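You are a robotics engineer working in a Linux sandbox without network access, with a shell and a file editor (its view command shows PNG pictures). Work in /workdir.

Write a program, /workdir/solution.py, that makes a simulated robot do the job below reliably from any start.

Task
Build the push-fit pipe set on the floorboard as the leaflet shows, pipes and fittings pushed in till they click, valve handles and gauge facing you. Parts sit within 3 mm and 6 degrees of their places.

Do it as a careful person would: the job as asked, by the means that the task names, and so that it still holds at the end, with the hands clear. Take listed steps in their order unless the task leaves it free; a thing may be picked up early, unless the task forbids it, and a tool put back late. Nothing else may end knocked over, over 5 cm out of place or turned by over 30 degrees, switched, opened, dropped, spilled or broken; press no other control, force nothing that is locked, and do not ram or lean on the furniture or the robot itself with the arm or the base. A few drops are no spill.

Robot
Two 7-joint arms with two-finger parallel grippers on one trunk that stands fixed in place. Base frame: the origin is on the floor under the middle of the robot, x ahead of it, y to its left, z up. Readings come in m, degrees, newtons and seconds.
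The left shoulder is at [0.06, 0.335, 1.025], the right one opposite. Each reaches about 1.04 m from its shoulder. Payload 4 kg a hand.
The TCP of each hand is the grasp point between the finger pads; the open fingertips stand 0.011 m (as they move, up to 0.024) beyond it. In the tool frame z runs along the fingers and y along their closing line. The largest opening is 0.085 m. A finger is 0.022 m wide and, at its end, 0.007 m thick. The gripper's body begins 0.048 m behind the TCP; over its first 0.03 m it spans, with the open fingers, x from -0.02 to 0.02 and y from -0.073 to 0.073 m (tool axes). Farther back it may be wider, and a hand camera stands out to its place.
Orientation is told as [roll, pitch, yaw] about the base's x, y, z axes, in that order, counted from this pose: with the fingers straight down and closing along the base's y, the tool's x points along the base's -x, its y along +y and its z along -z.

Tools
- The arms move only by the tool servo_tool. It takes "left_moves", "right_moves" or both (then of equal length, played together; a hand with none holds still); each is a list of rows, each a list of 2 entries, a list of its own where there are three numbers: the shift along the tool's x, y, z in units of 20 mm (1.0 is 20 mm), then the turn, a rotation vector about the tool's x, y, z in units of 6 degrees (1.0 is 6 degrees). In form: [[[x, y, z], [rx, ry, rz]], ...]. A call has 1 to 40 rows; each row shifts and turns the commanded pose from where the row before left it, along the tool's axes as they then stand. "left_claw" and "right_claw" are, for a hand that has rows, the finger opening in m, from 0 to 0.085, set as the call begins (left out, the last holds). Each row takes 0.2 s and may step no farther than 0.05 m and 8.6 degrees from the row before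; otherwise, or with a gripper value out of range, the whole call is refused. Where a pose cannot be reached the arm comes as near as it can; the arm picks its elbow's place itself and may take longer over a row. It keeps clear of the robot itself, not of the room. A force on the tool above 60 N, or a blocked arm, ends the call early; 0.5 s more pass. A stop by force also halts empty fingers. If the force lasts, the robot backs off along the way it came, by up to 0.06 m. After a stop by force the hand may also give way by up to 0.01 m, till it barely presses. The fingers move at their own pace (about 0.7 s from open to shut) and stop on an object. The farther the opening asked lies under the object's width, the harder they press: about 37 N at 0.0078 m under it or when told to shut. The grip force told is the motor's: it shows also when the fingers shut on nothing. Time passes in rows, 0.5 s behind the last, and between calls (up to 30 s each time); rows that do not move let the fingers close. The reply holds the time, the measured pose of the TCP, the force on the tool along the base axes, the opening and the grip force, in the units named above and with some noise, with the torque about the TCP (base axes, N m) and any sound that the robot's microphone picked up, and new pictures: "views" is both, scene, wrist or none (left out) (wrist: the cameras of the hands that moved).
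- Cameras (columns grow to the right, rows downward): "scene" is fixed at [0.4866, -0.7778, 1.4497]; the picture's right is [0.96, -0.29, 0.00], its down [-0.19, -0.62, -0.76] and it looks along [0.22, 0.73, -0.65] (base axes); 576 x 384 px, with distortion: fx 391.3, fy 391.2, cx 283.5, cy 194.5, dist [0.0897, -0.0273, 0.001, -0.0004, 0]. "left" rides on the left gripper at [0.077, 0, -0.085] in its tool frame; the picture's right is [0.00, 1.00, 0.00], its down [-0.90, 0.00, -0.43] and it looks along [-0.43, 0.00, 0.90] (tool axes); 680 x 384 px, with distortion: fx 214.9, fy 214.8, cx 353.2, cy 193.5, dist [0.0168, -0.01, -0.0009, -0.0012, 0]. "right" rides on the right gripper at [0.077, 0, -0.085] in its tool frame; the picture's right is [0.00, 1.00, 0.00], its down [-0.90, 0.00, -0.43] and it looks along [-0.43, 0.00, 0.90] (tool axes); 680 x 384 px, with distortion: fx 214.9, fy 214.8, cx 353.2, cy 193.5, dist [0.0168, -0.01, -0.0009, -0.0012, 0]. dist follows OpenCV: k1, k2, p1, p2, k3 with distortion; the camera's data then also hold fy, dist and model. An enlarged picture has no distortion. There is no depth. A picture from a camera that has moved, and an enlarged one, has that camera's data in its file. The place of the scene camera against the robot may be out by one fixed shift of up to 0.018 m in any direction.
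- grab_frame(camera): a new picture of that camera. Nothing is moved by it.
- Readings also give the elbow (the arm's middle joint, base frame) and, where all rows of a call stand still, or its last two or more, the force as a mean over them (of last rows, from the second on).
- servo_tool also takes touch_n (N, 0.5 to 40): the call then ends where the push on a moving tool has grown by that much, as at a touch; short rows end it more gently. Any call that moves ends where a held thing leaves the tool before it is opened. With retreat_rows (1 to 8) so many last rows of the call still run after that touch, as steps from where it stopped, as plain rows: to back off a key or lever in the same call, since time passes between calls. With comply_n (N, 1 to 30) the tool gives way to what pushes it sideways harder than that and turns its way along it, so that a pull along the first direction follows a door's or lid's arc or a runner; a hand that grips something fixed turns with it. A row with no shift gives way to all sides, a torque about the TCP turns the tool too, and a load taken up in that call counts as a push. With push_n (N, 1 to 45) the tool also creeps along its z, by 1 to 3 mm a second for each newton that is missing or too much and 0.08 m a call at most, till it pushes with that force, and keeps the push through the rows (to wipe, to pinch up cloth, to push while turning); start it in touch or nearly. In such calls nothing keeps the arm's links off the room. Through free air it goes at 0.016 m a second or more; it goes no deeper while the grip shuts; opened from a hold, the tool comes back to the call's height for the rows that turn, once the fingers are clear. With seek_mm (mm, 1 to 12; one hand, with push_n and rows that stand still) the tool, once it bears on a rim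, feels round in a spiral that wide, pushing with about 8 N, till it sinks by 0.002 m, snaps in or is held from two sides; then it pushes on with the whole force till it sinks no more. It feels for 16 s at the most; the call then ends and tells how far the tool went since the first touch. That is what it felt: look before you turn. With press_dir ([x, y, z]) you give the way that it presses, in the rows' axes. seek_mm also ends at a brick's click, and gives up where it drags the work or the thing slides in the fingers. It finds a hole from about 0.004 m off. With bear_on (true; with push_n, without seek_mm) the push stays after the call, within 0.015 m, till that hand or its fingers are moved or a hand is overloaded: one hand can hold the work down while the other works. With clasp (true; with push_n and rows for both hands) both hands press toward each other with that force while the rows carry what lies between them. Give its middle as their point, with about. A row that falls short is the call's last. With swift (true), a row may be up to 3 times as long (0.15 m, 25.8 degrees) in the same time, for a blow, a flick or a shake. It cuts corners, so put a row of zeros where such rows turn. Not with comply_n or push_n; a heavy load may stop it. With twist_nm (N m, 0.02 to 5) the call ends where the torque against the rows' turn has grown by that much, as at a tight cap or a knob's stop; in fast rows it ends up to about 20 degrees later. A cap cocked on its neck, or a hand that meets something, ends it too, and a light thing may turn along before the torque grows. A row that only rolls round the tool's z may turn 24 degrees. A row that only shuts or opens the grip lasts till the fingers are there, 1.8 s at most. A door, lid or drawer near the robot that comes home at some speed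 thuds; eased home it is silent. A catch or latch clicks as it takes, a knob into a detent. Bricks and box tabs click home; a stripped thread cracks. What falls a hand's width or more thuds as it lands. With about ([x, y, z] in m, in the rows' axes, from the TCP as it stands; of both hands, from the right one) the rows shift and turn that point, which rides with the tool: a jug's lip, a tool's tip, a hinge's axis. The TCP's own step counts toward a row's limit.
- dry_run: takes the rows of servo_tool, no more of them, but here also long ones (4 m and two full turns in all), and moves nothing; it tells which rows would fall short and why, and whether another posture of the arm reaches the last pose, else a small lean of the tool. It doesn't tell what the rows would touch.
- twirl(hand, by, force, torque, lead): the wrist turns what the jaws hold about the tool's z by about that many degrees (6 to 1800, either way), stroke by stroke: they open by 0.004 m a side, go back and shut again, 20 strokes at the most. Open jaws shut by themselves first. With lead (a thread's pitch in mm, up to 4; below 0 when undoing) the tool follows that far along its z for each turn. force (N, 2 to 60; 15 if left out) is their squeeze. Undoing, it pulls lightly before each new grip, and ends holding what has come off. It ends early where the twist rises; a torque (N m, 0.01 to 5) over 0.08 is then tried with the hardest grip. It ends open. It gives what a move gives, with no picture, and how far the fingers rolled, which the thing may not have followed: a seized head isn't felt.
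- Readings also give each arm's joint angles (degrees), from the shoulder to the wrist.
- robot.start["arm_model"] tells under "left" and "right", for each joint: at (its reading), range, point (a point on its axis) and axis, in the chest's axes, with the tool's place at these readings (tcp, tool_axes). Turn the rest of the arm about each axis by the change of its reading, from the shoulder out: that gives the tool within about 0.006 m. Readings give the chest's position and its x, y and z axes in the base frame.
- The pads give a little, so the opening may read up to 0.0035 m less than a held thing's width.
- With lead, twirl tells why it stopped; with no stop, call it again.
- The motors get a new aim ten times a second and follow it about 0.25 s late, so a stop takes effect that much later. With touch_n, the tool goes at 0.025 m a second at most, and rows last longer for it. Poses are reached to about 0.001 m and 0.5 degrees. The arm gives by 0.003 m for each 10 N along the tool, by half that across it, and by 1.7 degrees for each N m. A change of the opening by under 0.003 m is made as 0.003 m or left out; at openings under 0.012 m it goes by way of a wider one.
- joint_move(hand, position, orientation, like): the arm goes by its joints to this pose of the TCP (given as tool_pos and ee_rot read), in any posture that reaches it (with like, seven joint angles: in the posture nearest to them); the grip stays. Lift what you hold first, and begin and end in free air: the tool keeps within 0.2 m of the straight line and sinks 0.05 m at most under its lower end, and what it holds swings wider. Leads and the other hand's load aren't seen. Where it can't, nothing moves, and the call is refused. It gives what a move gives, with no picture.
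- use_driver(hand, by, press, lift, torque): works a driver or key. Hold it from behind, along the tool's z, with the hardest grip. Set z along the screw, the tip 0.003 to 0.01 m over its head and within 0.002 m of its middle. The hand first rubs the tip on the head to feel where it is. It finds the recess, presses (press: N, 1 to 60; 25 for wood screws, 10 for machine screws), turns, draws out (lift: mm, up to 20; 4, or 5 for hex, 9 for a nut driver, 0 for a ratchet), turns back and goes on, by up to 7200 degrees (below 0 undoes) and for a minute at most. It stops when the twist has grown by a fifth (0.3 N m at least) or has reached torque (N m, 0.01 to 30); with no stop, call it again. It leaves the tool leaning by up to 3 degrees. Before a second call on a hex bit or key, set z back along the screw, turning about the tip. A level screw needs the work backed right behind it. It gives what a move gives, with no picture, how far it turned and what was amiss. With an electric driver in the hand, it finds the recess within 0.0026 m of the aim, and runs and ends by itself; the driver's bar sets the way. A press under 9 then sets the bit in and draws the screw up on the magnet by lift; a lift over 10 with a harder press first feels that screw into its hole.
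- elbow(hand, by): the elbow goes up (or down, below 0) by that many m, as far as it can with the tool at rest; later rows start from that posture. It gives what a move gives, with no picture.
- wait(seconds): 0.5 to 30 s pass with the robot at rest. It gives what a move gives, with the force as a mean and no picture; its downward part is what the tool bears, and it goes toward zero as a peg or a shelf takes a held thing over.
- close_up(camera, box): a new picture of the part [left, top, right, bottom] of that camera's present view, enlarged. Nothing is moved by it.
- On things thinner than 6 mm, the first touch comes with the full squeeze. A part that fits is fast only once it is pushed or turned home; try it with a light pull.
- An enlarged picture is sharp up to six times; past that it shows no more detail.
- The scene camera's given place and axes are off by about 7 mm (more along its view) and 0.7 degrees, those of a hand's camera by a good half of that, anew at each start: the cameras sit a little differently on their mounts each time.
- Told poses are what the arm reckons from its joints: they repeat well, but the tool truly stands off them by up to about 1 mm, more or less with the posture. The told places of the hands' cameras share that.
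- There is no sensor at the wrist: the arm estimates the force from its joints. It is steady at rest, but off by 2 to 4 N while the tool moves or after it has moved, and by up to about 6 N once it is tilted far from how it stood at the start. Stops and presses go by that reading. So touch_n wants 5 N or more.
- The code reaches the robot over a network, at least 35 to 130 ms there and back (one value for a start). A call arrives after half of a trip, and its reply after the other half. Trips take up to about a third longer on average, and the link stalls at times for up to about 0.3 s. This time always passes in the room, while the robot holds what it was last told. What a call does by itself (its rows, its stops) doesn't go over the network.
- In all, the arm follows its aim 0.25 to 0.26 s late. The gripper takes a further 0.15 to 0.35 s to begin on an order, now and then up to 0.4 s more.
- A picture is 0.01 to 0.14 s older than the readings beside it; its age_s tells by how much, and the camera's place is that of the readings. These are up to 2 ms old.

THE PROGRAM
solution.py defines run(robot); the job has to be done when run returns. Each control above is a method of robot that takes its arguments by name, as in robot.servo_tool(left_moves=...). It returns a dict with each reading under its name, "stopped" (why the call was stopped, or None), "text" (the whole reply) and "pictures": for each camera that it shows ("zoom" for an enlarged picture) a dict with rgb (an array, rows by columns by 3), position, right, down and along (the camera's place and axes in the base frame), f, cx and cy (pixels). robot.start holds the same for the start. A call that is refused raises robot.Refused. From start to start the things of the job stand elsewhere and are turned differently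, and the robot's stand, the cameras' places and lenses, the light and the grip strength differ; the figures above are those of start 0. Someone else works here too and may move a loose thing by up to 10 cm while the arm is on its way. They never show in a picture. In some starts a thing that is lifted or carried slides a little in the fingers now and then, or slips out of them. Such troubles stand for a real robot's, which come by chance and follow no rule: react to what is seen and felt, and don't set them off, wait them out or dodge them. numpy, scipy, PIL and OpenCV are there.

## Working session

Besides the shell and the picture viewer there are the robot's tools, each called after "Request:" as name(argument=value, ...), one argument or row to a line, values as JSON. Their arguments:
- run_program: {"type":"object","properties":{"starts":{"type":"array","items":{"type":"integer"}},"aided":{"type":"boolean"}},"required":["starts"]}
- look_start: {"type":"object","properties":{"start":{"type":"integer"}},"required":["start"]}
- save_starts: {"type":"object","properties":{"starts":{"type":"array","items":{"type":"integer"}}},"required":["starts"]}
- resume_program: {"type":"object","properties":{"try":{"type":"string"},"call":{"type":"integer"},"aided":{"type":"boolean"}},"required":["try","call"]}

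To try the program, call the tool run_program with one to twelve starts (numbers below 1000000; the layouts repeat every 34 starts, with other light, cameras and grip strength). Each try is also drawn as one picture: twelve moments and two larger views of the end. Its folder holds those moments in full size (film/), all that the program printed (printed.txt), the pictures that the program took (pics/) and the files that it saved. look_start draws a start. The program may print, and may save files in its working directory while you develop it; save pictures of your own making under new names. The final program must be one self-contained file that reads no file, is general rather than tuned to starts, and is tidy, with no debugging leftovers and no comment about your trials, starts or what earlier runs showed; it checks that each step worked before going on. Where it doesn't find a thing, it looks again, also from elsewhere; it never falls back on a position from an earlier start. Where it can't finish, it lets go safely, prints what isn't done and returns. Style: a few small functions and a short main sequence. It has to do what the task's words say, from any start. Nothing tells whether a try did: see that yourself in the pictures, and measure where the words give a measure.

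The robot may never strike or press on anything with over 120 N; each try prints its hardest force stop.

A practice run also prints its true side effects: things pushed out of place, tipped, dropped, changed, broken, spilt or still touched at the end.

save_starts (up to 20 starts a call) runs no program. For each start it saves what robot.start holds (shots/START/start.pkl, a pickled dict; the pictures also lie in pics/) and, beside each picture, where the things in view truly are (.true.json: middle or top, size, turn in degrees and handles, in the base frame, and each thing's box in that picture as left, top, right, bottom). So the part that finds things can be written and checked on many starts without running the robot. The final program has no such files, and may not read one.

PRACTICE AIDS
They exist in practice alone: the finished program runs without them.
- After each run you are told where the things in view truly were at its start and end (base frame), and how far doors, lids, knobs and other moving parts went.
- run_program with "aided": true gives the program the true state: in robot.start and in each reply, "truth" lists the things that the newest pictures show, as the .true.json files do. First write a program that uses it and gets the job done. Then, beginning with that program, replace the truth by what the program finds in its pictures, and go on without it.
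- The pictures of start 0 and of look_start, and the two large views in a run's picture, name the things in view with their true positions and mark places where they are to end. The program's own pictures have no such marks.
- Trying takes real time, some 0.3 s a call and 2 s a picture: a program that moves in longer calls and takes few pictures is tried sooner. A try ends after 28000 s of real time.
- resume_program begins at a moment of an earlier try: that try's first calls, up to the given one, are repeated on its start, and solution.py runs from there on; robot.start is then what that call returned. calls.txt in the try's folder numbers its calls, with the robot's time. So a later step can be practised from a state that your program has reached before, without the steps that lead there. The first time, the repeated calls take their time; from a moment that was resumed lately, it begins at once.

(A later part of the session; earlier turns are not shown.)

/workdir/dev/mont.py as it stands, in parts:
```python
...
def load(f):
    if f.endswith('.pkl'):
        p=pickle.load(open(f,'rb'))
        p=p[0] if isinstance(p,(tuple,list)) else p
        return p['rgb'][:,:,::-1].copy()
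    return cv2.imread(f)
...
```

```bash
cd /workdir && ls -la . src dev && cat src/a_head.py src/b_models.py
```

```text
.:
total 52
drwxr-xr-x  8 agent agent  4096 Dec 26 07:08 .
drwxr-xr-x 22 root  root   4096 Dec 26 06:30 ..
drwxr-xr-x  2 agent agent  4096 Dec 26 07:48 dev
drwxr-xr-x  2 agent agent  4096 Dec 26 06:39 pics
drwxr-xr-x 23 agent agent  4096 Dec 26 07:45 runs
drwxr-xr-x 22 agent agent  4096 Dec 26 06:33 shots
-rw-r--r--  1 agent agent 18500 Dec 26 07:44 solution.py
drwxr-xr-x  2 agent agent  4096 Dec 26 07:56 src
drwxr-xr-x  3 agent agent  4096 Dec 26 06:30 start0

dev:
total 108
drwxr-xr-x 2 agent agent 4096 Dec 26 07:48 .
drwxr-xr-x 8 agent agent 4096 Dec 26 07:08 ..
-rw-r--r-- 1 agent agent 2564 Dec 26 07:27 arm0.py
-rw-r--r-- 1 agent agent 2710 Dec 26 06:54 ba1.pkl
-rw-r--r-- 1 agent agent 3372 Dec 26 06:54 ba1.py
-rw-r--r-- 1 agent agent 2493 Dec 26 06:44 base.py
-rw-r--r-- 1 agent agent 1347 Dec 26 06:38 e1.py
-rw-r--r-- 1 agent agent 1910 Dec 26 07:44 e10.py
-rw-r--r-- 1 agent agent 1623 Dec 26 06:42 e2.py
-rw-r--r-- 1 agent agent 1084 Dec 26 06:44 e3.py
-rw-r--r-- 1 agent agent  544 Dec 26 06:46 e4.py
-rw-r--r-- 1 agent agent 1645 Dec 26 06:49 e5.py
-rw-r--r-- 1 agent agent 1865 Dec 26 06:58 e6.py
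-rw-r--r-- 1 agent agent 1291 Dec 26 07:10 e7.py
-rw-r--r-- 1 agent agent 4768 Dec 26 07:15 e8.py
-rw-r--r-- 1 agent agent 2288 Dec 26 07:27 e9.py
-rw-r--r-- 1 agent agent 1409 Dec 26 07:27 e9h.py
-rw-r--r-- 1 agent agent 3014 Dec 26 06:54 fing1.py
-rw-r--r-- 1 agent agent 1218 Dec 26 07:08 lib.py
-rw-r--r-- 1 agent agent 1735 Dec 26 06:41 m1.py
-rw-r--r-- 1 agent agent 2012 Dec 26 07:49 models0.py
-rw-r--r-- 1 agent agent  727 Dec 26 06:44 mont.py
-rw-r--r-- 1 agent agent 1129 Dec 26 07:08 mounts.pkl
-rw-r--r-- 1 agent agent 2201 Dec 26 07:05 prof.py
-rw-r--r-- 1 agent agent 4049 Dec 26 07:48 refine.py
-rw-r--r-- 1 agent agent  387 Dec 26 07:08 t1.py

src:
total 36
drwxr-xr-x 2 agent agent 4096 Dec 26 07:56 .
drwxr-xr-x 8 agent agent 4096 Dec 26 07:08 ..
-rw-r--r-- 1 agent agent 1717 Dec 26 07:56 a_head.py
-rw-r--r-- 1 agent agent 6923 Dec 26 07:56 b_models.py
-rw-r--r-- 1 agent agent 6287 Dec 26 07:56 c_parts.py
-rw-r--r-- 1 agent agent 7466 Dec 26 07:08 d_vision.py
"""Builds the push-fit pipe set on the floorboard, in the order of the leaflet.

Every thing is found by fitting the edges of a simple solid model to pictures from the hand
cameras. Lengths are in m and angles in degrees; the models' measures are given in mm.
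A pose is a 4 x 4 matrix. A part's frame has its origin at its foot, z up its axis and its
handle or dial towards -x.
"""
from collections import namedtuple
from copy import copy
from functools import cached_property
from itertools import product

import cv2
import numpy as np
from scipy.spatial.transform import Rotation

MM = 0.001
UP = np.array([0.0, 0.0, 1.0])
inv = np.linalg.inv
norm = np.linalg.norm


class Trouble(Exception):
    """Something did not go as it should."""


# ---------------------------------------------------------------- poses

def pose(at=(0, 0, 0), roll=0, pitch=0, yaw=0):
    T = np.eye(4)
    T[:3, :3] = Rotation.from_euler('xyz', [roll, pitch, yaw], degrees=True).as_matrix()
    T[:3, 3] = at
    return T


def apply(T, points):
    return np.asarray(points) @ T[:3, :3].T + T[:3, 3]


def shifted(T, by):
    T = T.copy()
    T[:3, 3] += by
    return T


def turned(T, rotvec, about):
    """The pose turned about a point by a rotation vector (radians, outer axes)."""
    turn = np.eye(4)
    turn[:3, :3] = Rotation.from_rotvec(rotvec).as_matrix()
    return shifted(turn @ shifted(T, -about), about)


def turn_between(A, B):
    return Rotation.from_matrix(B[:3, :3] @ A[:3, :3].T).as_rotvec()


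def heading(v):
    return np.degrees(np.arctan2(v[1], v[0]))


def tilt(T):
    return np.degrees(np.arccos(np.clip(T[2, 2], -1, 1)))


def unit(v):
    return v / np.maximum(norm(v, axis=-1, keepdims=True), 1e-12)


# ---------------------------------------------------------------- models

def stroke(a, b, gap=1.2 * MM):
    """Points along a straight edge, each with the edge's direction."""
    a, b = np.asarray(a, float), np.asarray(b, float)
    n = max(1, round(norm(b - a) / gap))
    points = a + (np.arange(n)[:, None] + 0.5) / n * (b - a)
    return np.hstack([points, np.tile(unit(b - a), (n, 1))])


def circle(radius, z, gap=1.2 * MM):
    """Points round a level circle, each with the circle's direction."""
    a = np.linspace(0, 2 * np.pi, max(1, round(2 * np.pi * radius / gap)), endpoint=False)
    c, s, o = np.cos(a), np.sin(a), np.zeros_like(a)
    return np.c_[radius * c, radius * s, o + z, -s, c, o]


class Lathe:
    """A turned solid: its (radius, height) outline, and the rims and flanks that show as edges."""
    GRID = 0.1 * MM

    def __init__(self, outline, rims=(), flanks=(), at=np.eye(4)):
        self.at, self.flanks = at, np.reshape(flanks, (-1, 3)) * MM
        self.rims = [circle(r * MM, z * MM) for r, z in rims]
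        outline = np.array(outline) * MM
        cells = np.round(outline / self.GRID).astype(np.int32) + [0, 1]
        solid = cv2.fillPoly(np.zeros(cells.max(0)[::-1] + 2, np.uint8), [cells], 1)
        self.solid = cv2.erode(solid, np.ones((9, 9), np.uint8)) > 0
        stations = np.vstack([stroke(a, b, 6 * MM)[:, :2] for a, b in zip(outline, outline[1:])])
        self.skin = np.vstack([circle(r, z, 6 * MM)[:, :3] for r, z in np.r_[outline, stations]])

    def edges(self, eye):
        found = list(self.rims)
        for r, low, high in self.flanks:
            spread = np.arccos(min(1, r / max(norm(eye[:2]), 1e-9)))
            for a in np.arctan2(eye[1], eye[0]) + np.array([-spread, spread]):
                x, y = r * np.cos(a), r * np.sin(a)
                found.append(stroke((x, y, low), (x, y, high)))
        return found

    def holds(self, P):
        row = np.clip(P[..., 2] / self.GRID + 1.5, 0, self.solid.shape[0] - 1)
        col = np.minimum(np.hypot(P[..., 0], P[..., 1]) / self.GRID + 0.5, self.solid.shape[1] - 1)
        return self.solid[row.astype(int), col.astype(int)]


class Block:
    """A box between two corners, and the straight edges of it that show."""

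    def __init__(self, low, high, lines=(), at=np.eye(4)):
        self.at, self.low, self.high = at, np.minimum(low, high) * MM, np.maximum(low, high) * MM
        self.lines = [stroke(*np.array(ends) * MM) for ends in lines]

    @property
    def skin(self):
        axes = [np.linspace(a, b, int((b - a) / (7 * MM)) + 2) for a, b in zip(self.low, self.high)]
        grid = np.stack(np.meshgrid(*axes), -1).reshape(-1, 3)
        return grid[((grid == self.low) | (grid == self.high)).any(1)]

    def edges(self, eye):
        return self.lines

    def holds(self, P):
        return ((P > self.low + 0.4 * MM) & (P < self.high - 0.4 * MM)).all(-1)


class Model:
    """Solids that make up one thing, with spots on it that must have certain colours.

    It turns most readily about its pivot, and nothing of it shows under the height low.
    """

    def __init__(self, solids, spots=(), pivot=(0, 0, 0), low=-np.inf):
        self.solids, self.pivot, self.low = solids, np.array(pivot) * MM, low * MM
        self.spots = [(colour, np.array(points, float) * MM) for colour, points in spots]

    def above(self, low):
        model = copy(self)
        model.low = low
        return model

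    def solids_at(self, T):
        moved = [copy(solid) for solid in self.solids]
        for solid in moved:
            solid.at = T @ solid.at
        return moved

    @cached_property
    def skin(self):
        return np.vstack([apply(solid.at, solid.skin) for solid in self.solids])

    def holds(self, P):
        return np.any([s.holds(apply(inv(s.at), P)) for s in self.solids], axis=0)

    def shows(self, points, eye):
        steps = np.r_[1:40:1.2, 40:130:3][:, None, None] * MM
        hidden = self.holds(points + steps * unit(eye - points)).any(0)
        return ~hidden & (points[:, 2] >= self.low)

    def edges(self, eye):
        """Points and directions of the edges that are seen from this place."""
        points, ways = [], []
        for solid in self.solids:
            for edge in solid.edges(apply(inv(solid.at), eye)):
                points.append(apply(solid.at, edge[:, :3]))
                ways.append(edge[:, 3:] @ solid.at[:3, :3].T)
        points, ways = np.vstack(points), np.vstack(ways)
        seen = self.shows(points, eye)
        return points[seen], ways[seen]


# ---------------------------------------------------------------- the hand

FINGERS_DOWN = np.diag([-1.0, 1.0, -1.0, 1.0])
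NOMINAL_MOUNT = pose((0.077, 0, -0.085), roll=-25.45, yaw=90)
WIDEST = 0.085
LEVEL = 25  # the hand's lean at which its camera looks straight down


def leaning(at, lean=LEVEL, yaw=0):
    """The tool pose whose fingers lean forward from straight down, with the camera on top."""
    return pose(at, 0, lean, 180 + yaw) @ FINGERS_DOWN


def fingertip(opening):
    """How far the fingertips stand beyond the TCP at this opening."""
    return np.sqrt(0.0575 ** 2 - (opening / 2 - 0.0057) ** 2) - 0.0333


def pad_edges(opening):
    """The edges of the finger pads that the hand's own camera sees, in the tool frame."""
    y, tip = opening / 2 / MM, fingertip(opening) / MM
    lines = [[(11, y + 1.5, tip - 35), (11, y + 1.5, tip - 6)],
             [(11, y + 6.5, tip - 35), (11, y + 6.5, tip - 14)],
             [(11, y + 2, tip - 37.5), (11, y + 6, tip - 37.5)],
             [(11, y + 2, tip - 3.45), (11, y + 6, tip - 3.45)],
             [(-11, y, tip - 35), (-11, y, tip - 6)],
             [(-6.5, y, tip), (6.5, y, tip)]]
    return Model([Block((0, 0, 0), (0, 0, 0), np.array(lines) * [1, s, 1]) for s in (-1, 1)])


def hand_model(opening):
    """Boxes that enclose the hand, in the tool frame."""
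    y, tip = opening / 2 / MM, fingertip(opening) / MM
    finger = [((-11, y, tip - 38), (11, y + 8, tip)),
              ((-8, y + 6, tip - 38), (8, y + 16, tip - 6)),
              ((-19, y + 1, tip - 58), (19, y + 15, tip - 38)),
              ((-14, y + 15, tip - 58), (14, y + 33, tip - 41)),
              ((-20, max(y / 2, 8), -68), (20, min(y + 46, 74), tip - 58))]
    body = [((-20, -30, -64), (20, 30, -48)), ((-20, -71, -96), (20, 71, -64)),
            ((-45, -48, -300), (45, 48, -80)), ((45, -22, -112), (100, 22, -66)),
            ((45, -48, -180), (78, 48, -130))]
    return Model([Block(*np.array(box) * [1, s, 1]) for box in finger for s in (-1, 1)]
                 + [Block(*box) for box in body])


def clearance(tool, hand, points):
    """How far the hand keeps from these points; below 0 where it would hit one."""
    P = apply(inv(tool), points)
    P = P[(np.abs(P[:, :2]) < 0.11).all(1)]
    return min(np.maximum(box.low - P, P - box.high).max(1).min(initial=1) for box in hand.solids)
```

```bash
cd /workdir && cat src/c_parts.py src/d_vision.py
```

```text
# ---------------------------------------------------------------- the parts and the leaflet

def ring(radius, z):
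    return circle(radius, z, radius / 2)[:, :3]


class Kind:
    """A kind of part, with its measures in mm.

    The pads close on its width, and reach down to the height grip. As laid out, its foot is
    raised over the bench and sunk in a rack.
    """

    def __init__(self, name, solids, spots, width, height, grip, raised=0, sunk=0,
                 leans=(25, 35, 45), clicks=True, faces=False):
        self.name, self.leans, self.clicks, self.faces = name, leans, clicks, faces
        self.model = Model(solids, spots, pivot=(0, 0, (grip + height) / 2))
        self.width, self.height, self.grip, self.raised, self.sunk = (
            np.array([width, height, grip, raised, sunk]) * MM)


def pipe(size, colour, r, bore, length):
    body = Lathe([(bore, 0), (r, 0), (r, length), (bore, length)],
                 [(r, length - 0.5), (bore, length - 0.8), (r, 35.6), (r, 33.9), (r, 2)],
                 [(r, 2, length - 1)])
    spots = [(colour, np.r_[ring(r - 1, length), ring(r, length - 20)])]
    return Kind(f'{size} {colour} pipe', [body], spots, 2 * r, length, length - 36, 6, 18)


def collar(size, hole, r):
    body = Lathe([(hole + 2, 0), (r, 0), (r, 8), (r - 2, 11), (hole, 11), (hole, 2)],
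                 [(hole + 0.15, 11), (r - 2, 11), (r, 7.8), (r, 0), (hole, 2)], [(r, 0, 8)])
    return Kind(f'{size} collar', [body], [('plain', ring(hole + 5, 11))], 2 * r, 11, 1.5,
                leans=(35, 45), clicks=False)


def insert(size, stem):
    r = stem + 2.1
    body = Lathe([(0, 0), (stem, 0), (stem, 26), (r, 26), (r, 27.2), (r - 0.7, 28.5), (0, 28.5)],
                 [(stem - 1.35, 28.5), (r, 27.2), (r, 26), (stem, 19.7), (stem, 17.8), (stem, 2)],
                 [(stem, 2, 26)])
    spots = [('plain', np.r_[ring(2, 28.5), ring(stem, 28.5), ring(stem, 13)])]
    return Kind(f'{size} insert', [body], spots, 2 * r, 28.5, 19.5, 8, 10, clicks=False)


def stop_end():
    body = Lathe([(0, 0), (14, 0), (14, 20), (13.1, 20), (13.1, 26), (9, 31), (0, 31)],
                 [(9, 31), (13.1, 26), (13.9, 20), (13.9, 4.2), (13.9, 0)],
                 [(13.95, 1, 19), (13.1, 20, 26)])
    spots = [('plain', np.r_[ring(5, 31), ring(11, 28.6), ring(14, 12)])]
    return Kind('stop end', [body], spots, 28, 31, 4)


def valve(colour):
    body = Lathe([(0, 0), (17.5, 0), (17.5, 24), (15.6, 24), (15.6, 50), (17.5, 50), (17.5, 72),
                  (14, 72), (11.6, 68.3), (11.6, 49), (0, 49)],
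                 [(17.4, 72), (14, 72), (11.6, 68.3), (17.5, 66.7), (17.4, 24), (17.3, 4)],
                 [(17.4, 1, 23), (15.6, 25, 49), (17.4, 51, 71)])
    handle = Lathe([(0, 21), (4.8, 21), (4.8, 51), (0, 51)], [(4.9, 50)], [(5.1, 23, 48)],
                   pose((-27 * MM, 0, 0)))
    spots = [('plain', np.r_[ring(15.7, 72), ring(17.5, 58)]),
             (colour, np.r_[ring(2, 51), ring(4.8, 44), ring(4.8, 30)] - [27, 0, 0])]
    return Kind(f'{colour} valve', [body, handle], spots, 35, 72, 44, faces=True)


def gauge_loop():
    gauge = Lathe([(0, 0), (21.3, 0), (21.3, 22), (0, 22)], [(21.2, 0), (19.1, 22)],
                  [(21.3, 1, 21)], pose((11 * MM, 0, 89 * MM), pitch=-90))
    bar = Lathe([(0, 0), (11, 0), (11, 33), (12, 33), (12, 59), (11, 59), (11, 92), (0, 92)],
                [(11.5, 33), (11.5, 59)], [(10.8, 10, 32), (12.1, 33, 59), (10.8, 60, 82)],
                pose((0, 46 * MM, 45 * MM), roll=90))
    legs = [Lathe([(0, 0), (11, 0), (11, 26), (12, 26), (12, 29), (11, 29), (11, 45), (0, 45)],
                  [(12, 29), (11, 1)], [(10.95, 1, 26)], pose((0, y * MM, 0))) for y in (-43, 43)]
    spots = [('copper', [(x, y, 45 + z) for y in (-32, -22, 22, 32)
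                         for x, z in ((-11, 0), (-7.8, 7.8), (0, 11), (7.8, 7.8), (11, 0))]),
             ('plain', [(0, 0, 110.3), (0, -10, 107.8), (0, 10, 107.8), (-11, 0, 95), (11, 0, 95)])]
    return Kind('gauge loop', [gauge, bar, *legs], spots, 43, 110, 68, 6, 14, faces=True)


HOLES = (118, 43, -43, -118)
BOARD_HEIGHT = 58 * MM
BOARD = Model([Lathe([(0, 0), (1, 0)], [(r, 0)], at=pose((0, y * MM, 0)))
               for y, r in zip(HOLES, (9.5, 13, 13, 9.5))]
              + [Lathe([(0, 0), (1, 0)], [(4, 1)], at=pose((x * MM, y * MM, 0)))
                 for x in (-27, 27) for y in (-154, 154)]
              + [Block((-40, -165, -58), (40, 165, 0),
                       [[(40 * s, -165, 0), (40 * s, 165, 0)] for s in (-1, 1)]
                       + [[(-40, 165 * s, 0), (40, 165 * s, 0)] for s in (-1, 1)]),
                 Block((-48, -168, -58), (48, 168, -12))])

PIPES = (pipe('thin', 'red', 7.5, 5.65, 88), pipe('wide', 'red', 11, 8.75, 112),
         pipe('wide', 'blue', 11, 8.75, 112), pipe('thin', 'blue', 7.5, 5.65, 88))
COLLARS = collar('thin', 8.05, 20.5), collar('wide', 11.55, 24)
INSERTS = insert('thin', 5.35), insert('wide', 8.5)
STOP_END, VALVES, LOOP = stop_end(), (valve('red'), valve('blue')), gauge_loop()

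Step = namedtuple('Step', 'kind seat mouth host')


def leaflet():
    """The steps in their order, all in the board's frame.

    Each has a part, its seat, the height of the mouth that it enters, and what shows of the
    parts that take it.
    """
    def step(kind, y, depth, hosts):
        mouth = max((host.seat[2, 3] + host.kind.height for host in hosts), default=0)
        solids = [solid for host in hosts for solid in host.kind.model.solids_at(host.seat)]
        shown = hosts[0].mouth / MM + (12 if hosts[0].kind in PIPES else 0) if hosts else 0
        host = Model(solids, pivot=(0, y, mouth / MM), low=shown) if hosts else BOARD
        return Step(kind, pose((0, y * MM, mouth - depth * MM)), mouth, host)

    pipes = [step(kind, y, 34, []) for kind, y in zip(PIPES, HOLES)]
    sizes = list(zip((0, 1, 1, 0), HOLES, pipes))
    collars = [step(COLLARS[i], y, below.kind.height / MM - 34, [below]) for i, y, below in sizes]
    inserts = [step(INSERTS[i], y, 26, [below]) for i, y, below in sizes]
    stop_ends = [step(STOP_END, HOLES[i], 19.5, [inserts[i]]) for i in (0, 3)]
    valves = [step(kind, HOLES[i], 23, [inserts[i]]) for i, kind in zip((1, 2), VALVES)]
    return pipes + collars + inserts + stop_ends + valves + [step(LOOP, 0, 22, valves)]


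# ---------------------------------------------------------------- seeing

class View:
    """An undistorted picture, the camera's pose, and the hand that is in its way."""
    WAYS = 8

    def __init__(self, picture, camera, hand=None, tool=None):
        self.camera, self.eye, self.hand, self.tool = camera, camera[:3, 3], hand, tool
        self.f, self.centre = picture['f'], np.array([picture['cx'], picture['cy']])
        self.size = np.array(picture['rgb'].shape[1::-1])
        red, green, blue = cv2.split(np.log(picture['rgb'].astype(np.float32) + 20))
        self.tones = cv2.GaussianBlur(
            cv2.merge([(red + green + blue) / 3, red - green, green - blue]), (0, 0), 0.8)

    def project(self, points):
        q = apply(inv(self.camera), points)
        return q[..., :2] / np.maximum(q[..., 2:], 0.01) * self.f + self.centre

    def ground(self, pixels, z):
        """Where the rays through these pixels meet the height z."""
        flat = (np.asarray(pixels) - self.centre) / self.f
        rays = np.concatenate([flat, np.ones_like(flat[..., :1])], -1) @ self.camera[:3, :3].T
        return self.eye + rays * (z - self.eye[2]) / np.minimum(rays[..., 2:], -1e-3)

    def sees(self, points):
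        pixels = self.project(points)
        seen = ((pixels > 3) & (pixels < self.size - 4)).all(-1)
        if self.hand is not None:
            to_tool = inv(self.tool)
            eye = apply(to_tool, self.eye)
            rays = unit(apply(to_tool, points) - eye)
            steps = np.arange(0.056, 0.135, 0.003)[:, None, None]
            short = steps[..., 0] < norm(points - self.eye, axis=-1) - MM
            seen &= ~(self.hand.holds(eye + steps * rays) & short).any(0)
        return seen

    @cached_property
    def slopes(self):
        gx, gy = (cv2.Sobel(self.tones, -1, i, 1 - i, scale=1 / 8) for i in (1, 0))
        return cv2.merge([(gx * gx).sum(2), (gx * gy).sum(2), (gy * gy).sum(2)])

    @staticmethod
    def contrast(slopes, nx, ny):
        """Strength of the edge that has this normal, less what runs across it."""
        xx, xy, yy = np.moveaxis(slopes, -1, 0)
        along = np.maximum(xx * nx * nx + 2 * xy * nx * ny + yy * ny * ny, 0)
        return np.maximum(np.sqrt(along) - 1.5 * np.sqrt(np.maximum(xx + yy - along, 0)), 0)

    @cached_property
    def edge_maps(self):
        maps = []
        for a in np.arange(self.WAYS) * np.pi / self.WAYS:
            g = self.contrast(self.slopes, float(np.cos(a)), float(np.sin(a)))
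            g = cv2.dilate(g * g / (g * g + 0.02 ** 2), np.ones((3, 3), np.uint8))
            maps.append(cv2.GaussianBlur(g, (0, 0), 1.0))
        return np.array(maps)

    def outline(self, model, T):
        """The model's edge points in sight at the pose T, and their directions, in its frame."""
        points, ways = model.edges(apply(inv(T), self.eye))
        seen = self.sees(apply(T, points))
        return points[seen], ways[seen]

    def trace(self, outline, T):
        """Pixels and normals of an outline."""
        points, ways = outline
        pixels = self.project(apply(T, points))
        way = unit(self.project(apply(T, points + 0.1 * MM * ways)) - pixels)
        return pixels, way[:, ::-1] * [1, -1]

    def nearest_edges(self, pixels, normals, reach):
        """How far along each normal the likeliest edge lies, and how sure that edge is."""
        s = np.arange(-reach - 1.0, reach + 1.5)
        grid = (pixels[:, None] + s[:, None] * normals[:, None]).astype(np.float32)
        g = self.contrast(cv2.remap(self.slopes, grid, None, cv2.INTER_LINEAR),
                          normals[:, :1], normals[:, 1:])
        before, at, after = g[:, :-2], g[:, 1:-1], g[:, 2:]
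        sure = (at > before) * (at >= after) * at ** 2 / (at ** 2 + 0.012 ** 2)
        offsets = s[1:-1] + (after - before) / np.maximum(4 * at - 2 * before - 2 * after, 1e-9)
        best = np.arange(len(g)), (sure * at ** 0.25 * np.exp(-(s[1:-1] / reach) ** 2)).argmax(1)
        return np.clip(offsets[best], -reach, reach), sure[best]


def slide(view, model, T, reach):
    """Shifts the pose across the picture to where the model's edges match best: score, pose."""
    pixels, normals = view.trace(view.outline(model, T), T)
    if len(pixels) < 12:
        return 0.0, T
    middle = view.project(T[:3, 3])
    depth = apply(inv(view.camera), T[:3, 3])[2]
    r = int(np.clip(reach * view.f / max(depth, 0.01), 1, 150))
    kinds = np.round(np.arctan2(normals[:, 1], normals[:, 0]) / np.pi * view.WAYS).astype(int)
    votes = np.zeros((2 * r + 1, 2 * r + 1), np.float32)
    for (u, v), k in zip(np.round(pixels).astype(int), kinds % view.WAYS):
        patch = view.edge_maps[k, max(v - r, 0):v + r + 1, max(u - r, 0):u + r + 1]
        top, left = max(r - v, 0), max(r - u, 0)
        votes[top:top + patch.shape[0], left:left + patch.shape[1]] += patch
    _, best, _, where = cv2.minMaxLoc(votes)
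    return best / len(pixels), shifted(T, view.camera[:3, :2] @ (np.array(where) - r) * depth / view.f)


def fit(views, model, T, give, reaches=(6, 4, 3, 2, 2), near=None):
    """Draws the pose onto the pictures' edges: share of the edges that match, pose.

    give tells how far the pose may well be from near (or from T) in each of its three shifts
    and three turns.
    """
    near = T if near is None else near
    stiff = np.r_[1 / np.array(give[:3]), 1 / np.radians(give[3:])] ** 2
    for reach in reaches:
        outlines = [(view, view.outline(model, T)) for view in views]
        outlines = [(view, outline) for view, outline in outlines if len(outline[0]) >= 12]
        if not outlines:
            return 0.0, T
        for _ in range(3):
            rows, offsets, sure = [], [], []
            for view, outline in outlines:
                pixels, normals = view.trace(outline, T)
                offset, certainty = view.nearest_edges(pixels, normals, reach)
                points = apply(T, outline[0])
                q = apply(inv(view.camera), points)
                pull = np.c_[normals, -(normals * q[:, :2]).sum(1) / q[:, 2]] * view.f / q[:, 2:]
                pull = pull @ view.camera[:3, :3].T
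                rows.append(np.c_[pull, np.cross(points - T[:3, 3], pull)])
                offsets.append(offset)
                sure.append(certainty)
            J, offsets, sure = np.vstack(rows), np.hstack(offsets), np.hstack(sure)
            w = sure / (1 + (3 * offsets / reach) ** 2) / reach ** 2
            off = np.r_[T[:3, 3] - near[:3, 3], turn_between(near, T)]
            step = np.linalg.solve(J.T * w @ J + np.diag(stiff), J.T * w @ offsets - stiff * off)
            T = turned(shifted(T, step[:3]), step[3:])
    return float(np.mean(sure * np.exp(-(offsets / 1.5) ** 4))), T


def best_of(tries):
    return max(tries, key=lambda found: found[0])


NOMINAL_MOUNT = pose((0.077, 0, -0.085), roll=-25.45, yaw=90)


def camera_mount(pictures, opening):
    """The camera's true pose in the tool frame, from close-ups of the hand's open fingers."""
    pads = pad_edges(opening)
    views = [View(picture, NOMINAL_MOUNT) for picture in pictures]
    guesses = [slide(views[0], pads, pose(NOMINAL_MOUNT[:3, 2] * d), 0.014)
               for d in np.arange(-0.016, 0.017, 0.002)]
    give = (0.01, 0.01, 0.01, 0.6, 0.6, 0.6)
    T = fit(views[:1], pads, best_of(guesses)[1], give, (4, 3, 2))[1]
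    score, T = fit(views[1:], pads, T, give, (4, 3, 2, 2, 2))
    return score, inv(T) @ NOMINAL_MOUNT
```

```bash
cd /workdir && cat dev/lib.py dev/mont.py dev/arm0.py dev/e9.py
```

```text
import glob,pickle,sys,time,json
for f in sorted(glob.glob('/workdir/src/*.py')): exec(compile(open(f).read(),f,'exec'))
np.set_printoptions(precision=3,suppress=True,linewidth=170)
def ld(f): return pickle.load(open(f,'rb'))
def TT(p,R): T=np.eye(4); T[:3,:3]=R; T[:3,3]=p; return T
def draw(pic,view,model,T,col=(0,255,0),im=None):
    im=pic['rgb'][:384,:680,::-1].copy() if im is None else im
    px,n=view.trace(view.outline(model,T),T)
    for u in px: cv2.circle(im,tuple(np.round(u*8).astype(int)),8,col,-1,cv2.LINE_AA,3)
    return im
def sheet(ims,n,out='/workdir/pics/m.png',scale=1):
    H=max(i.shape[0] for i in ims);W=max(i.shape[1] for i in ims)
    ims=[np.pad(i,((0,H-i.shape[0]),(0,W-i.shape[1]),(0,0))) for i in ims]
    while len(ims)%n: ims.append(np.zeros_like(ims[0]))
    m=np.vstack([np.hstack(ims[i:i+n]) for i in range(0,len(ims),n)])
    cv2.imwrite(out,cv2.resize(m,None,fx=scale,fy=scale,interpolation=cv2.INTER_AREA) if scale!=1 else m)
def label(im,t): cv2.putText(im,t,(3,14),0,0.5,(0,0,0),3); cv2.putText(im,t,(3,14),0,0.5,(0,255,255),1); return im
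def show(T): return 'at %s rpy %s'%(np.round(T[:3,3]*1000,2),np.round(Rotation.from_matrix(T[:3,:3]).as_euler('xyz',degrees=True),2))
import sys,glob,cv2,numpy as np,pickle
def load(f):
    if f.endswith('.pkl'):
        p=pickle.load(open(f,'rb'))
        p=p[0] if isinstance(p,(tuple,list)) else p
        return p['rgb'][:,:,::-1].copy()
    return cv2.imread(f)
n=int(sys.argv[1]); fs=sys.argv[2:]
ims=[]
for f in fs:
    i=load(f); 
    if i.shape[:2]!=(384,680):
        s=min(680/i.shape[1],384/i.shape[0]); i=cv2.resize(i,None,fx=s,fy=s); o=np.zeros((384,680,3),np.uint8); o[:i.shape[0],:i.shape[1]]=i[:384,:680]; i=o
    cv2.putText(i,f.split('/')[-1][:-4],(3,14),0,0.5,(0,255,255),1); ims.append(i)
while len(ims)%n: ims.append(np.zeros_like(ims[0]))
cv2.imwrite('/workdir/pics/m.png',np.vstack([np.hstack(ims[i:i+n]) for i in range(0,len(ims),n)]))
import pickle
np.set_printoptions(precision=4,suppress=True,linewidth=170)
DOWN = np.diag([-1.0, 1.0, -1.0, 1.0])
def leaning(at, lean, yaw=0): return pose(at, 0, lean, 180 + yaw) @ DOWN
STILL=[[0,0,0],[0,0,0]]
class Arm:
    def __init__(s,robot,side):
        s.robot=robot; s.side=side; s.read(robot.start)
    def read(s,r):
        s.r=r
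        s.tool=pose(r[s.side+'_tool_pos'],*r[s.side+'_ee_rot'])@DOWN
        s.f=np.array(r[s.side+'_ft_force']); s.w=r[s.side+'_grip_width']
        return r
    def rows(s,T,step=0.03,astep=7,A=None):
        A=s.tool if A is None else A
        d=T[:3,3]-A[:3,3]; rv=Rotation.from_matrix(A[:3,:3].T@T[:3,:3]).as_rotvec()
        n=int(max(1,np.ceil(norm(d)/step),np.ceil(np.degrees(norm(rv))/astep)))
        return [[((A[:3,:3]@Rotation.from_rotvec(rv*i/n).as_matrix()).T@d/n/0.02).tolist(),(np.degrees(rv)/n/6).tolist()] for i in range(n)]
    def servo(s,rows,claw=None,**k):
        k[s.side+'_moves']=rows
        if claw is not None: k[s.side+'_claw']=claw
        return s.read(s.robot.servo_tool(**k))
    def go(s,T,claw=None,step=0.03,rest=0,**k): return s.servo(s.rows(T,step)+[STILL]*rest,claw,**k)
    def by(s,d,**k): return s.go(shifted(s.tool,d),**k)
    def still(s,n=1,claw=None,**k): return s.servo([STILL]*n,claw,**k)
    def notes(s):
        return [l for l in s.r['text'].split('\n') if l and not l.startswith(('left_','right_','left joints','right joints','clock','chest'))]
    def say(s,t=''):
        r=s.r
        print(t,r['clock'],s.tool[:3,3],r[s.side+'_ee_rot'],'F',s.f,'T',r[s.side+'_wrist_torque'],'w',s.w,(r['stopped'] or '')[:50],[n for n in s.notes() if not n.startswith('stopped')] or '')
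    def zoom(s,name,P,size):
        cam=s.tool@NOMINAL_MOUNT; q=apply(inv(cam),P); p=s.robot.start['pictures'].get(s.side) or dict(f=215,cx=353,cy=193)
        u,v=q[:2]/q[2]*p['f']+[p['cx'],p['cy']]
        h=min(192,max(32,p['f']*size/q[2]/2)); w=h*680/384
        u=np.clip(u,w,680-w); v=np.clip(v,h,384-h)
        r=s.robot.close_up(camera=s.side,box=[int(u-w),int(v-h),int(u+w),int(v+h)])
        pickle.dump((r['pictures']['zoom'],s.tool,s.w,r.get('truth')),open(name+'.pkl','wb'))
def truth(robot,name,near=None):
    ts=[t for t in robot.grab_frame(camera='scene').get('truth',[]) if name in t['name']]
    if near is not None: ts=sorted(ts,key=lambda t:norm(np.array(t['centre'][:2])-near[:2]))[:1]
    return [(t['centre'],t['tilt'],t['yaw']) for t in ts]
def start_truth(robot):
    out={}
    for t in robot.start['truth']: out.setdefault(t['name'],[]).append(t)
    return out
def run(robot):
    L=Arm(robot,'left'); R=Arm(robot,'right'); R.read(robot.wait(seconds=0.5)); L.read(R.r)
    name,d='push-fit stop end',0.028; k=0
    G=leaning((-0.002,0,0.028),25); P=tops[k]+[0,0,0.002]
    pick(R,np.array([0.636,-0.276,0.74]),G,d,0.17)
    tolerance(R,G,P,[(1.5,0),(-2,0),(0,2.5),(3,0)]); over(R,P,G)
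    R.by([0,0,-0.04],step=0.005,touch_n=8); R.say('  touch %s'%(foot(R,G)-tops[k]*1000)); push(R,G,28,comply_n=3); relax(R,G); leave(R,d); print(truth(robot,name,HOLES[k]))
    name,k,d='red service valve',1,0.035; P=tops[k]+[0,0,0.002]
    print(truth(robot,name))
    R.go(leaning((0.7,-0.34,0.98),25)); R.go(leaning((0.7,-0.34,0.87),25,26),rest=2); R.zoom('v',[0.709,-0.34,0.79],0.08)
    G=leaning((-0.002,0,0.070),25)
    pick(R,np.array([0.709+0.0063,-0.34+0.0031,0.74]),G,d,0.19,26)
    R.zoom('vh',apply(R.tool@inv(G),[0,0,0.05]),0.07)
    tolerance(R,G,P,[(1.5,0),(-2,0),(0,2.5),(3,0)]); over(R,P,G)
    R.by([0,0,-0.04],step=0.005,touch_n=8); R.say('  touch %s'%(foot(R,G)-tops[k]*1000)); push(R,G,28,comply_n=3); relax(R,G); leave(R,d); print(truth(robot,name,HOLES[k]))
    name,k='blue service valve',2; P=tops[k]+[0,0,0.002]
    pick(R,np.array([0.785+0.0068,-0.175-0.0017,0.74]),G,d,0.2,-14); over(R,P,G)
    R.by([0,0,-0.04],step=0.005,touch_n=8); R.say('  touch %s'%(foot(R,G)-tops[k]*1000)); push(R,G,28,comply_n=3); relax(R,G); vt=foot(R,G)[2]/1000+0.072; leave(R,d); print(truth(robot,name,HOLES[k]))
    print('gauge',vt); G=leaning((-0.002,0,0.092),25); P=np.array([0.705,-0.03,vt])
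    R.by([0,0,0.05]); R.go(leaning((0.66,-0.03,0.99),25),rest=2); R.zoom('vv',P,0.1)
    R.go(leaning((0.72,-0.33,0.99),25)); R.go(leaning((0.72,-0.33,0.87),25),rest=2); R.zoom('g',[0.82,-0.33,0.8],0.13)
    pick(R,np.array([0.82,-0.33,0.746]),G,0.043,0.21); R.zoom('gh',apply(R.tool@inv(G),[0,0,0.05]),0.1)
    tolerance(R,G,P,[(1.5,0),(-2,0),(0,2.5)]); over(R,P,G)
    R.by([0,0,-0.04],step=0.005,touch_n=8); R.say('  touch %s'%(foot(R,G)-P*1000)); push(R,G,40,comply_n=3); relax(R,G); leave(R,0.043)
    print(robot.grab_frame(camera='scene')['truth'])
    R.go(leaning((0.55,-0.03,1.05),25))
    R.go(leaning((0.52,-0.03,0.85),80),rest=2); R.zoom('end',[0.705,-0.03,0.9],0.27); R.zoom('end1',[0.705,0.04,0.87],0.13);R.zoom('end2',[0.705,-0.03,0.97],0.13)
```

View /workdir/start0/pics/000_scene.png

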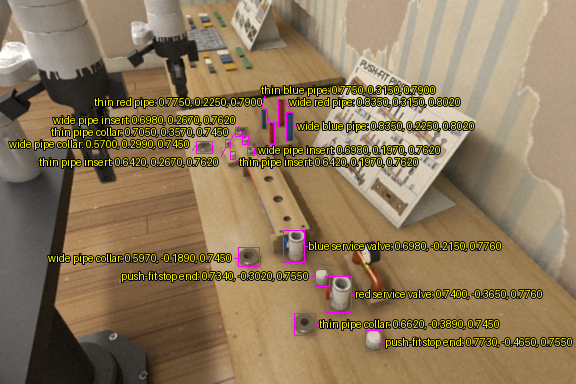

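```bash
cd /workdir && cat dev/e10.py dev/e9h.py; ls runs runs/016_start2 runs/004*; python3 -c "
import json
for t in json.load(open('shots/3/pics/000_scene.true.json')): print(t)
" | cut -c1-260
```

```text
def calib(A):
    ps=[A.robot.close_up(camera=A.side,box=b)['pictures']['zoom'] for b in ([0,0,680,384],[200,215,370,311],[336,215,506,311])]
    s,A.mount=camera_mount(ps,A.w); print('mount',s); pickle.dump(A.mount,open(A.side+'_mount.pk','wb'))
def run(robot):
    L=Arm(robot,'left'); R=Arm(robot,'right'); tr=start_truth(robot)
    L.read(robot.joint_move(hand='left',position=[0.6,0.3,1.0],orientation=[0,25,180]))
    R.read(robot.joint_move(hand='right',position=[0.6,-0.35,1.0],orientation=[0,25,180]))
    for A in (L,R): A.still(2); calib(A); A.zoom(A.side+'_wide',[0.6,0,0.74],2)
    def near(n,sg): return np.array(min([t for t in tr[n] if t['centre'][1]*sg>0],key=lambda t:t['centre'][0])['centre'])
    for A,sg,things in ((L,1,[('tpipe',near('thin red pipe',1)+[0,0,0.015],0.08),('wpipe',near('wide blue pipe',1)+[0,0,0.015],0.1),('tins',np.array([0.642,0.267,0.768]),0.05),('wins',np.array([0.698,0.267,0.768]),0.05),('tcol',near('thin pipe collar',1),0.06),('wcol',near('wide pipe collar',1),0.065),('hole0',np.array([0.705,0.05,0.79]),0.1)]),
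            (R,-1,[('stop',near('push-fit stop end',-1),0.05),('valve',near('red service valve',-1),0.1),('loop',np.array([0.82,-0.33,0.8]),0.14),('hole3',np.array([0.705,-0.11,0.79]),0.1)])):
        for name,P,size in things:
            for i,(th,ps,d) in enumerate([(25,0,0.19),(45,0,0.19),(65,0,0.22),(55,50,0.21),(55,-50,0.21)]):
                T=leaning((0,0,0),th,ps); cam=T@A.mount
                if name=='loop': d+=0.04
                T=shifted(T,P-apply(cam,[0,-0.05*d,d]))
                T[2,3]=max(T[2,3],0.89 if P[0]>0.75 else 0.86 if 'hole' not in name else 0.85)
                A.go(shifted(A.tool,[0,0,max(0,0.9-A.tool[2,3])])) if i==0 else None
                A.go(T,rest=2,step=0.04)
                if A.r['stopped']: A.say(name)
                A.zoom('%s_%d'%(name,i),P,size)
        A.go(leaning((0.55,0.4*sg,1.0),25))
HOLES=[np.array([0.705,-0.03+y,0.798]) for y in (0.118,0.043,-0.043,-0.118)]
def down(A): return (A.tool[:3,:3].T@[0,0,-1]).tolist()
def pick(A,P,G,d,up,yaw=0):
    T=pose(P,yaw=yaw)@G
    hi=shifted(T,[0,0,max(0.98-T[2,3],0.05)])
    A.go(shifted(A.tool,[0,0,max(0,0.98-A.tool[2,3])]))
    A.go(hi,claw=d+0.016); A.go(shifted(T,[0,0,0.03])); A.go(T,step=0.01,touch_n=8); A.still(1,claw=0); A.say('  grip')
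    A.by([0,0,0.04],step=0.01); A.by([0,0,up-0.04])
def over(A,P,G):
    T=pose(P)@G
    A.go(shifted(T,[0,0,max(0.03,A.tool[2,3]-T[2,3])])); A.go(shifted(T,[0,0,0.015])); A.go(shifted(T,[0,0,0.004]),step=0.005,rest=1)
def foot(A,G): return (A.tool@inv(G))[:3,3]*1000
def push(A,G,n,**k):
    for i in range(3):
        A.still(10,push_n=n,press_dir=down(A),**k); A.say('  push %s'%foot(A,G))
        if 'heard' in A.r['text']: break
def leave(A,d):
    A.still(1,claw=d+0.012); A.say('  open'); A.by([0,0,0.05]); A.say('  up')

def tolerance(A,G,P,offs,deep=0.012):
    out=[]
    for o in offs:
        over(A,P+np.r_[o,0]*MM,G); A.by([0,0,-deep-0.004],step=0.005,touch_n=6)
        out.append((o,np.round(foot(A,G)-P*1000,1).tolist(),bool(A.r['stopped']))); print('   tol',out[-1],A.f)
        A.by([0,0,0.03],step=0.01)
def relax(A,G):
    A.still(5,push_n=1,press_dir=down(A),comply_n=2); A.say('  relax %s'%foot(A,G))
tops=[HOLES[k]+[0,0,l-0.034] for k,l in enumerate((0.088,0.112,0.112,0.088))]
runs:
002_start1
003_start0
004_start0
005_start0
006_start0
007_start0
008_start0
008_start1
008_start3
008_start4
009_start0
010_start0
010_start5
010_start9
011_start9
012_start9
013_start1
014_start1
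015_start1
016_start2
016_start7

runs/004_start0:
calls.txt
film
film.png
l.png
p.pkl
pics
printed.txt
solution.py
z0.pkl
z1.pkl
z10.pkl
z11.pkl
z12.pkl
z13.pkl
z14.pkl
z2.pkl
z3.pkl
z4.pkl
z5.pkl
z6.pkl
z7.pkl
z8.pkl
z9.pkl

runs/016_start2:
calls.txt
film
film.png
hole0_0.pkl
hole0_1.pkl
hole0_2.pkl
hole0_3.pkl
hole0_4.pkl
hole3_0.pkl
hole3_1.pkl
hole3_2.pkl
hole3_3.pkl
hole3_4.pkl
left_mount.pk
left_wide.pkl
loop_0.pkl
loop_1.pkl
loop_2.pkl
loop_3.pkl
loop_4.pkl
pics
printed.txt
right_mount.pk
right_wide.pkl
solution.py
stop_0.pkl
stop_1.pkl
stop_2.pkl
stop_3.pkl
stop_4.pkl
tcol_0.pkl
tcol_1.pkl
tcol_2.pkl
tcol_3.pkl
tcol_4.pkl
tins_0.pkl
tins_1.pkl
tins_2.pkl
tins_3.pkl
tins_4.pkl
tpipe_0.pkl
tpipe_1.pkl
tpipe_2.pkl
tpipe_3.pkl
tpipe_4.pkl
valve_0.pkl
valve_1.pkl
valve_2.pkl
valve_3.pkl
valve_4.pkl
wcol_0.pkl
wcol_1.pkl
wcol_2.pkl
wcol_3.pkl
wcol_4.pkl
wins_0.pkl
wins_1.pkl
wins_2.pkl
wins_3.pkl
wins_4.pkl
wpipe_0.pkl
wpipe_1.pkl
wpipe_2.pkl
wpipe_3.pkl
wpipe_4.pkl
time_s
things
```

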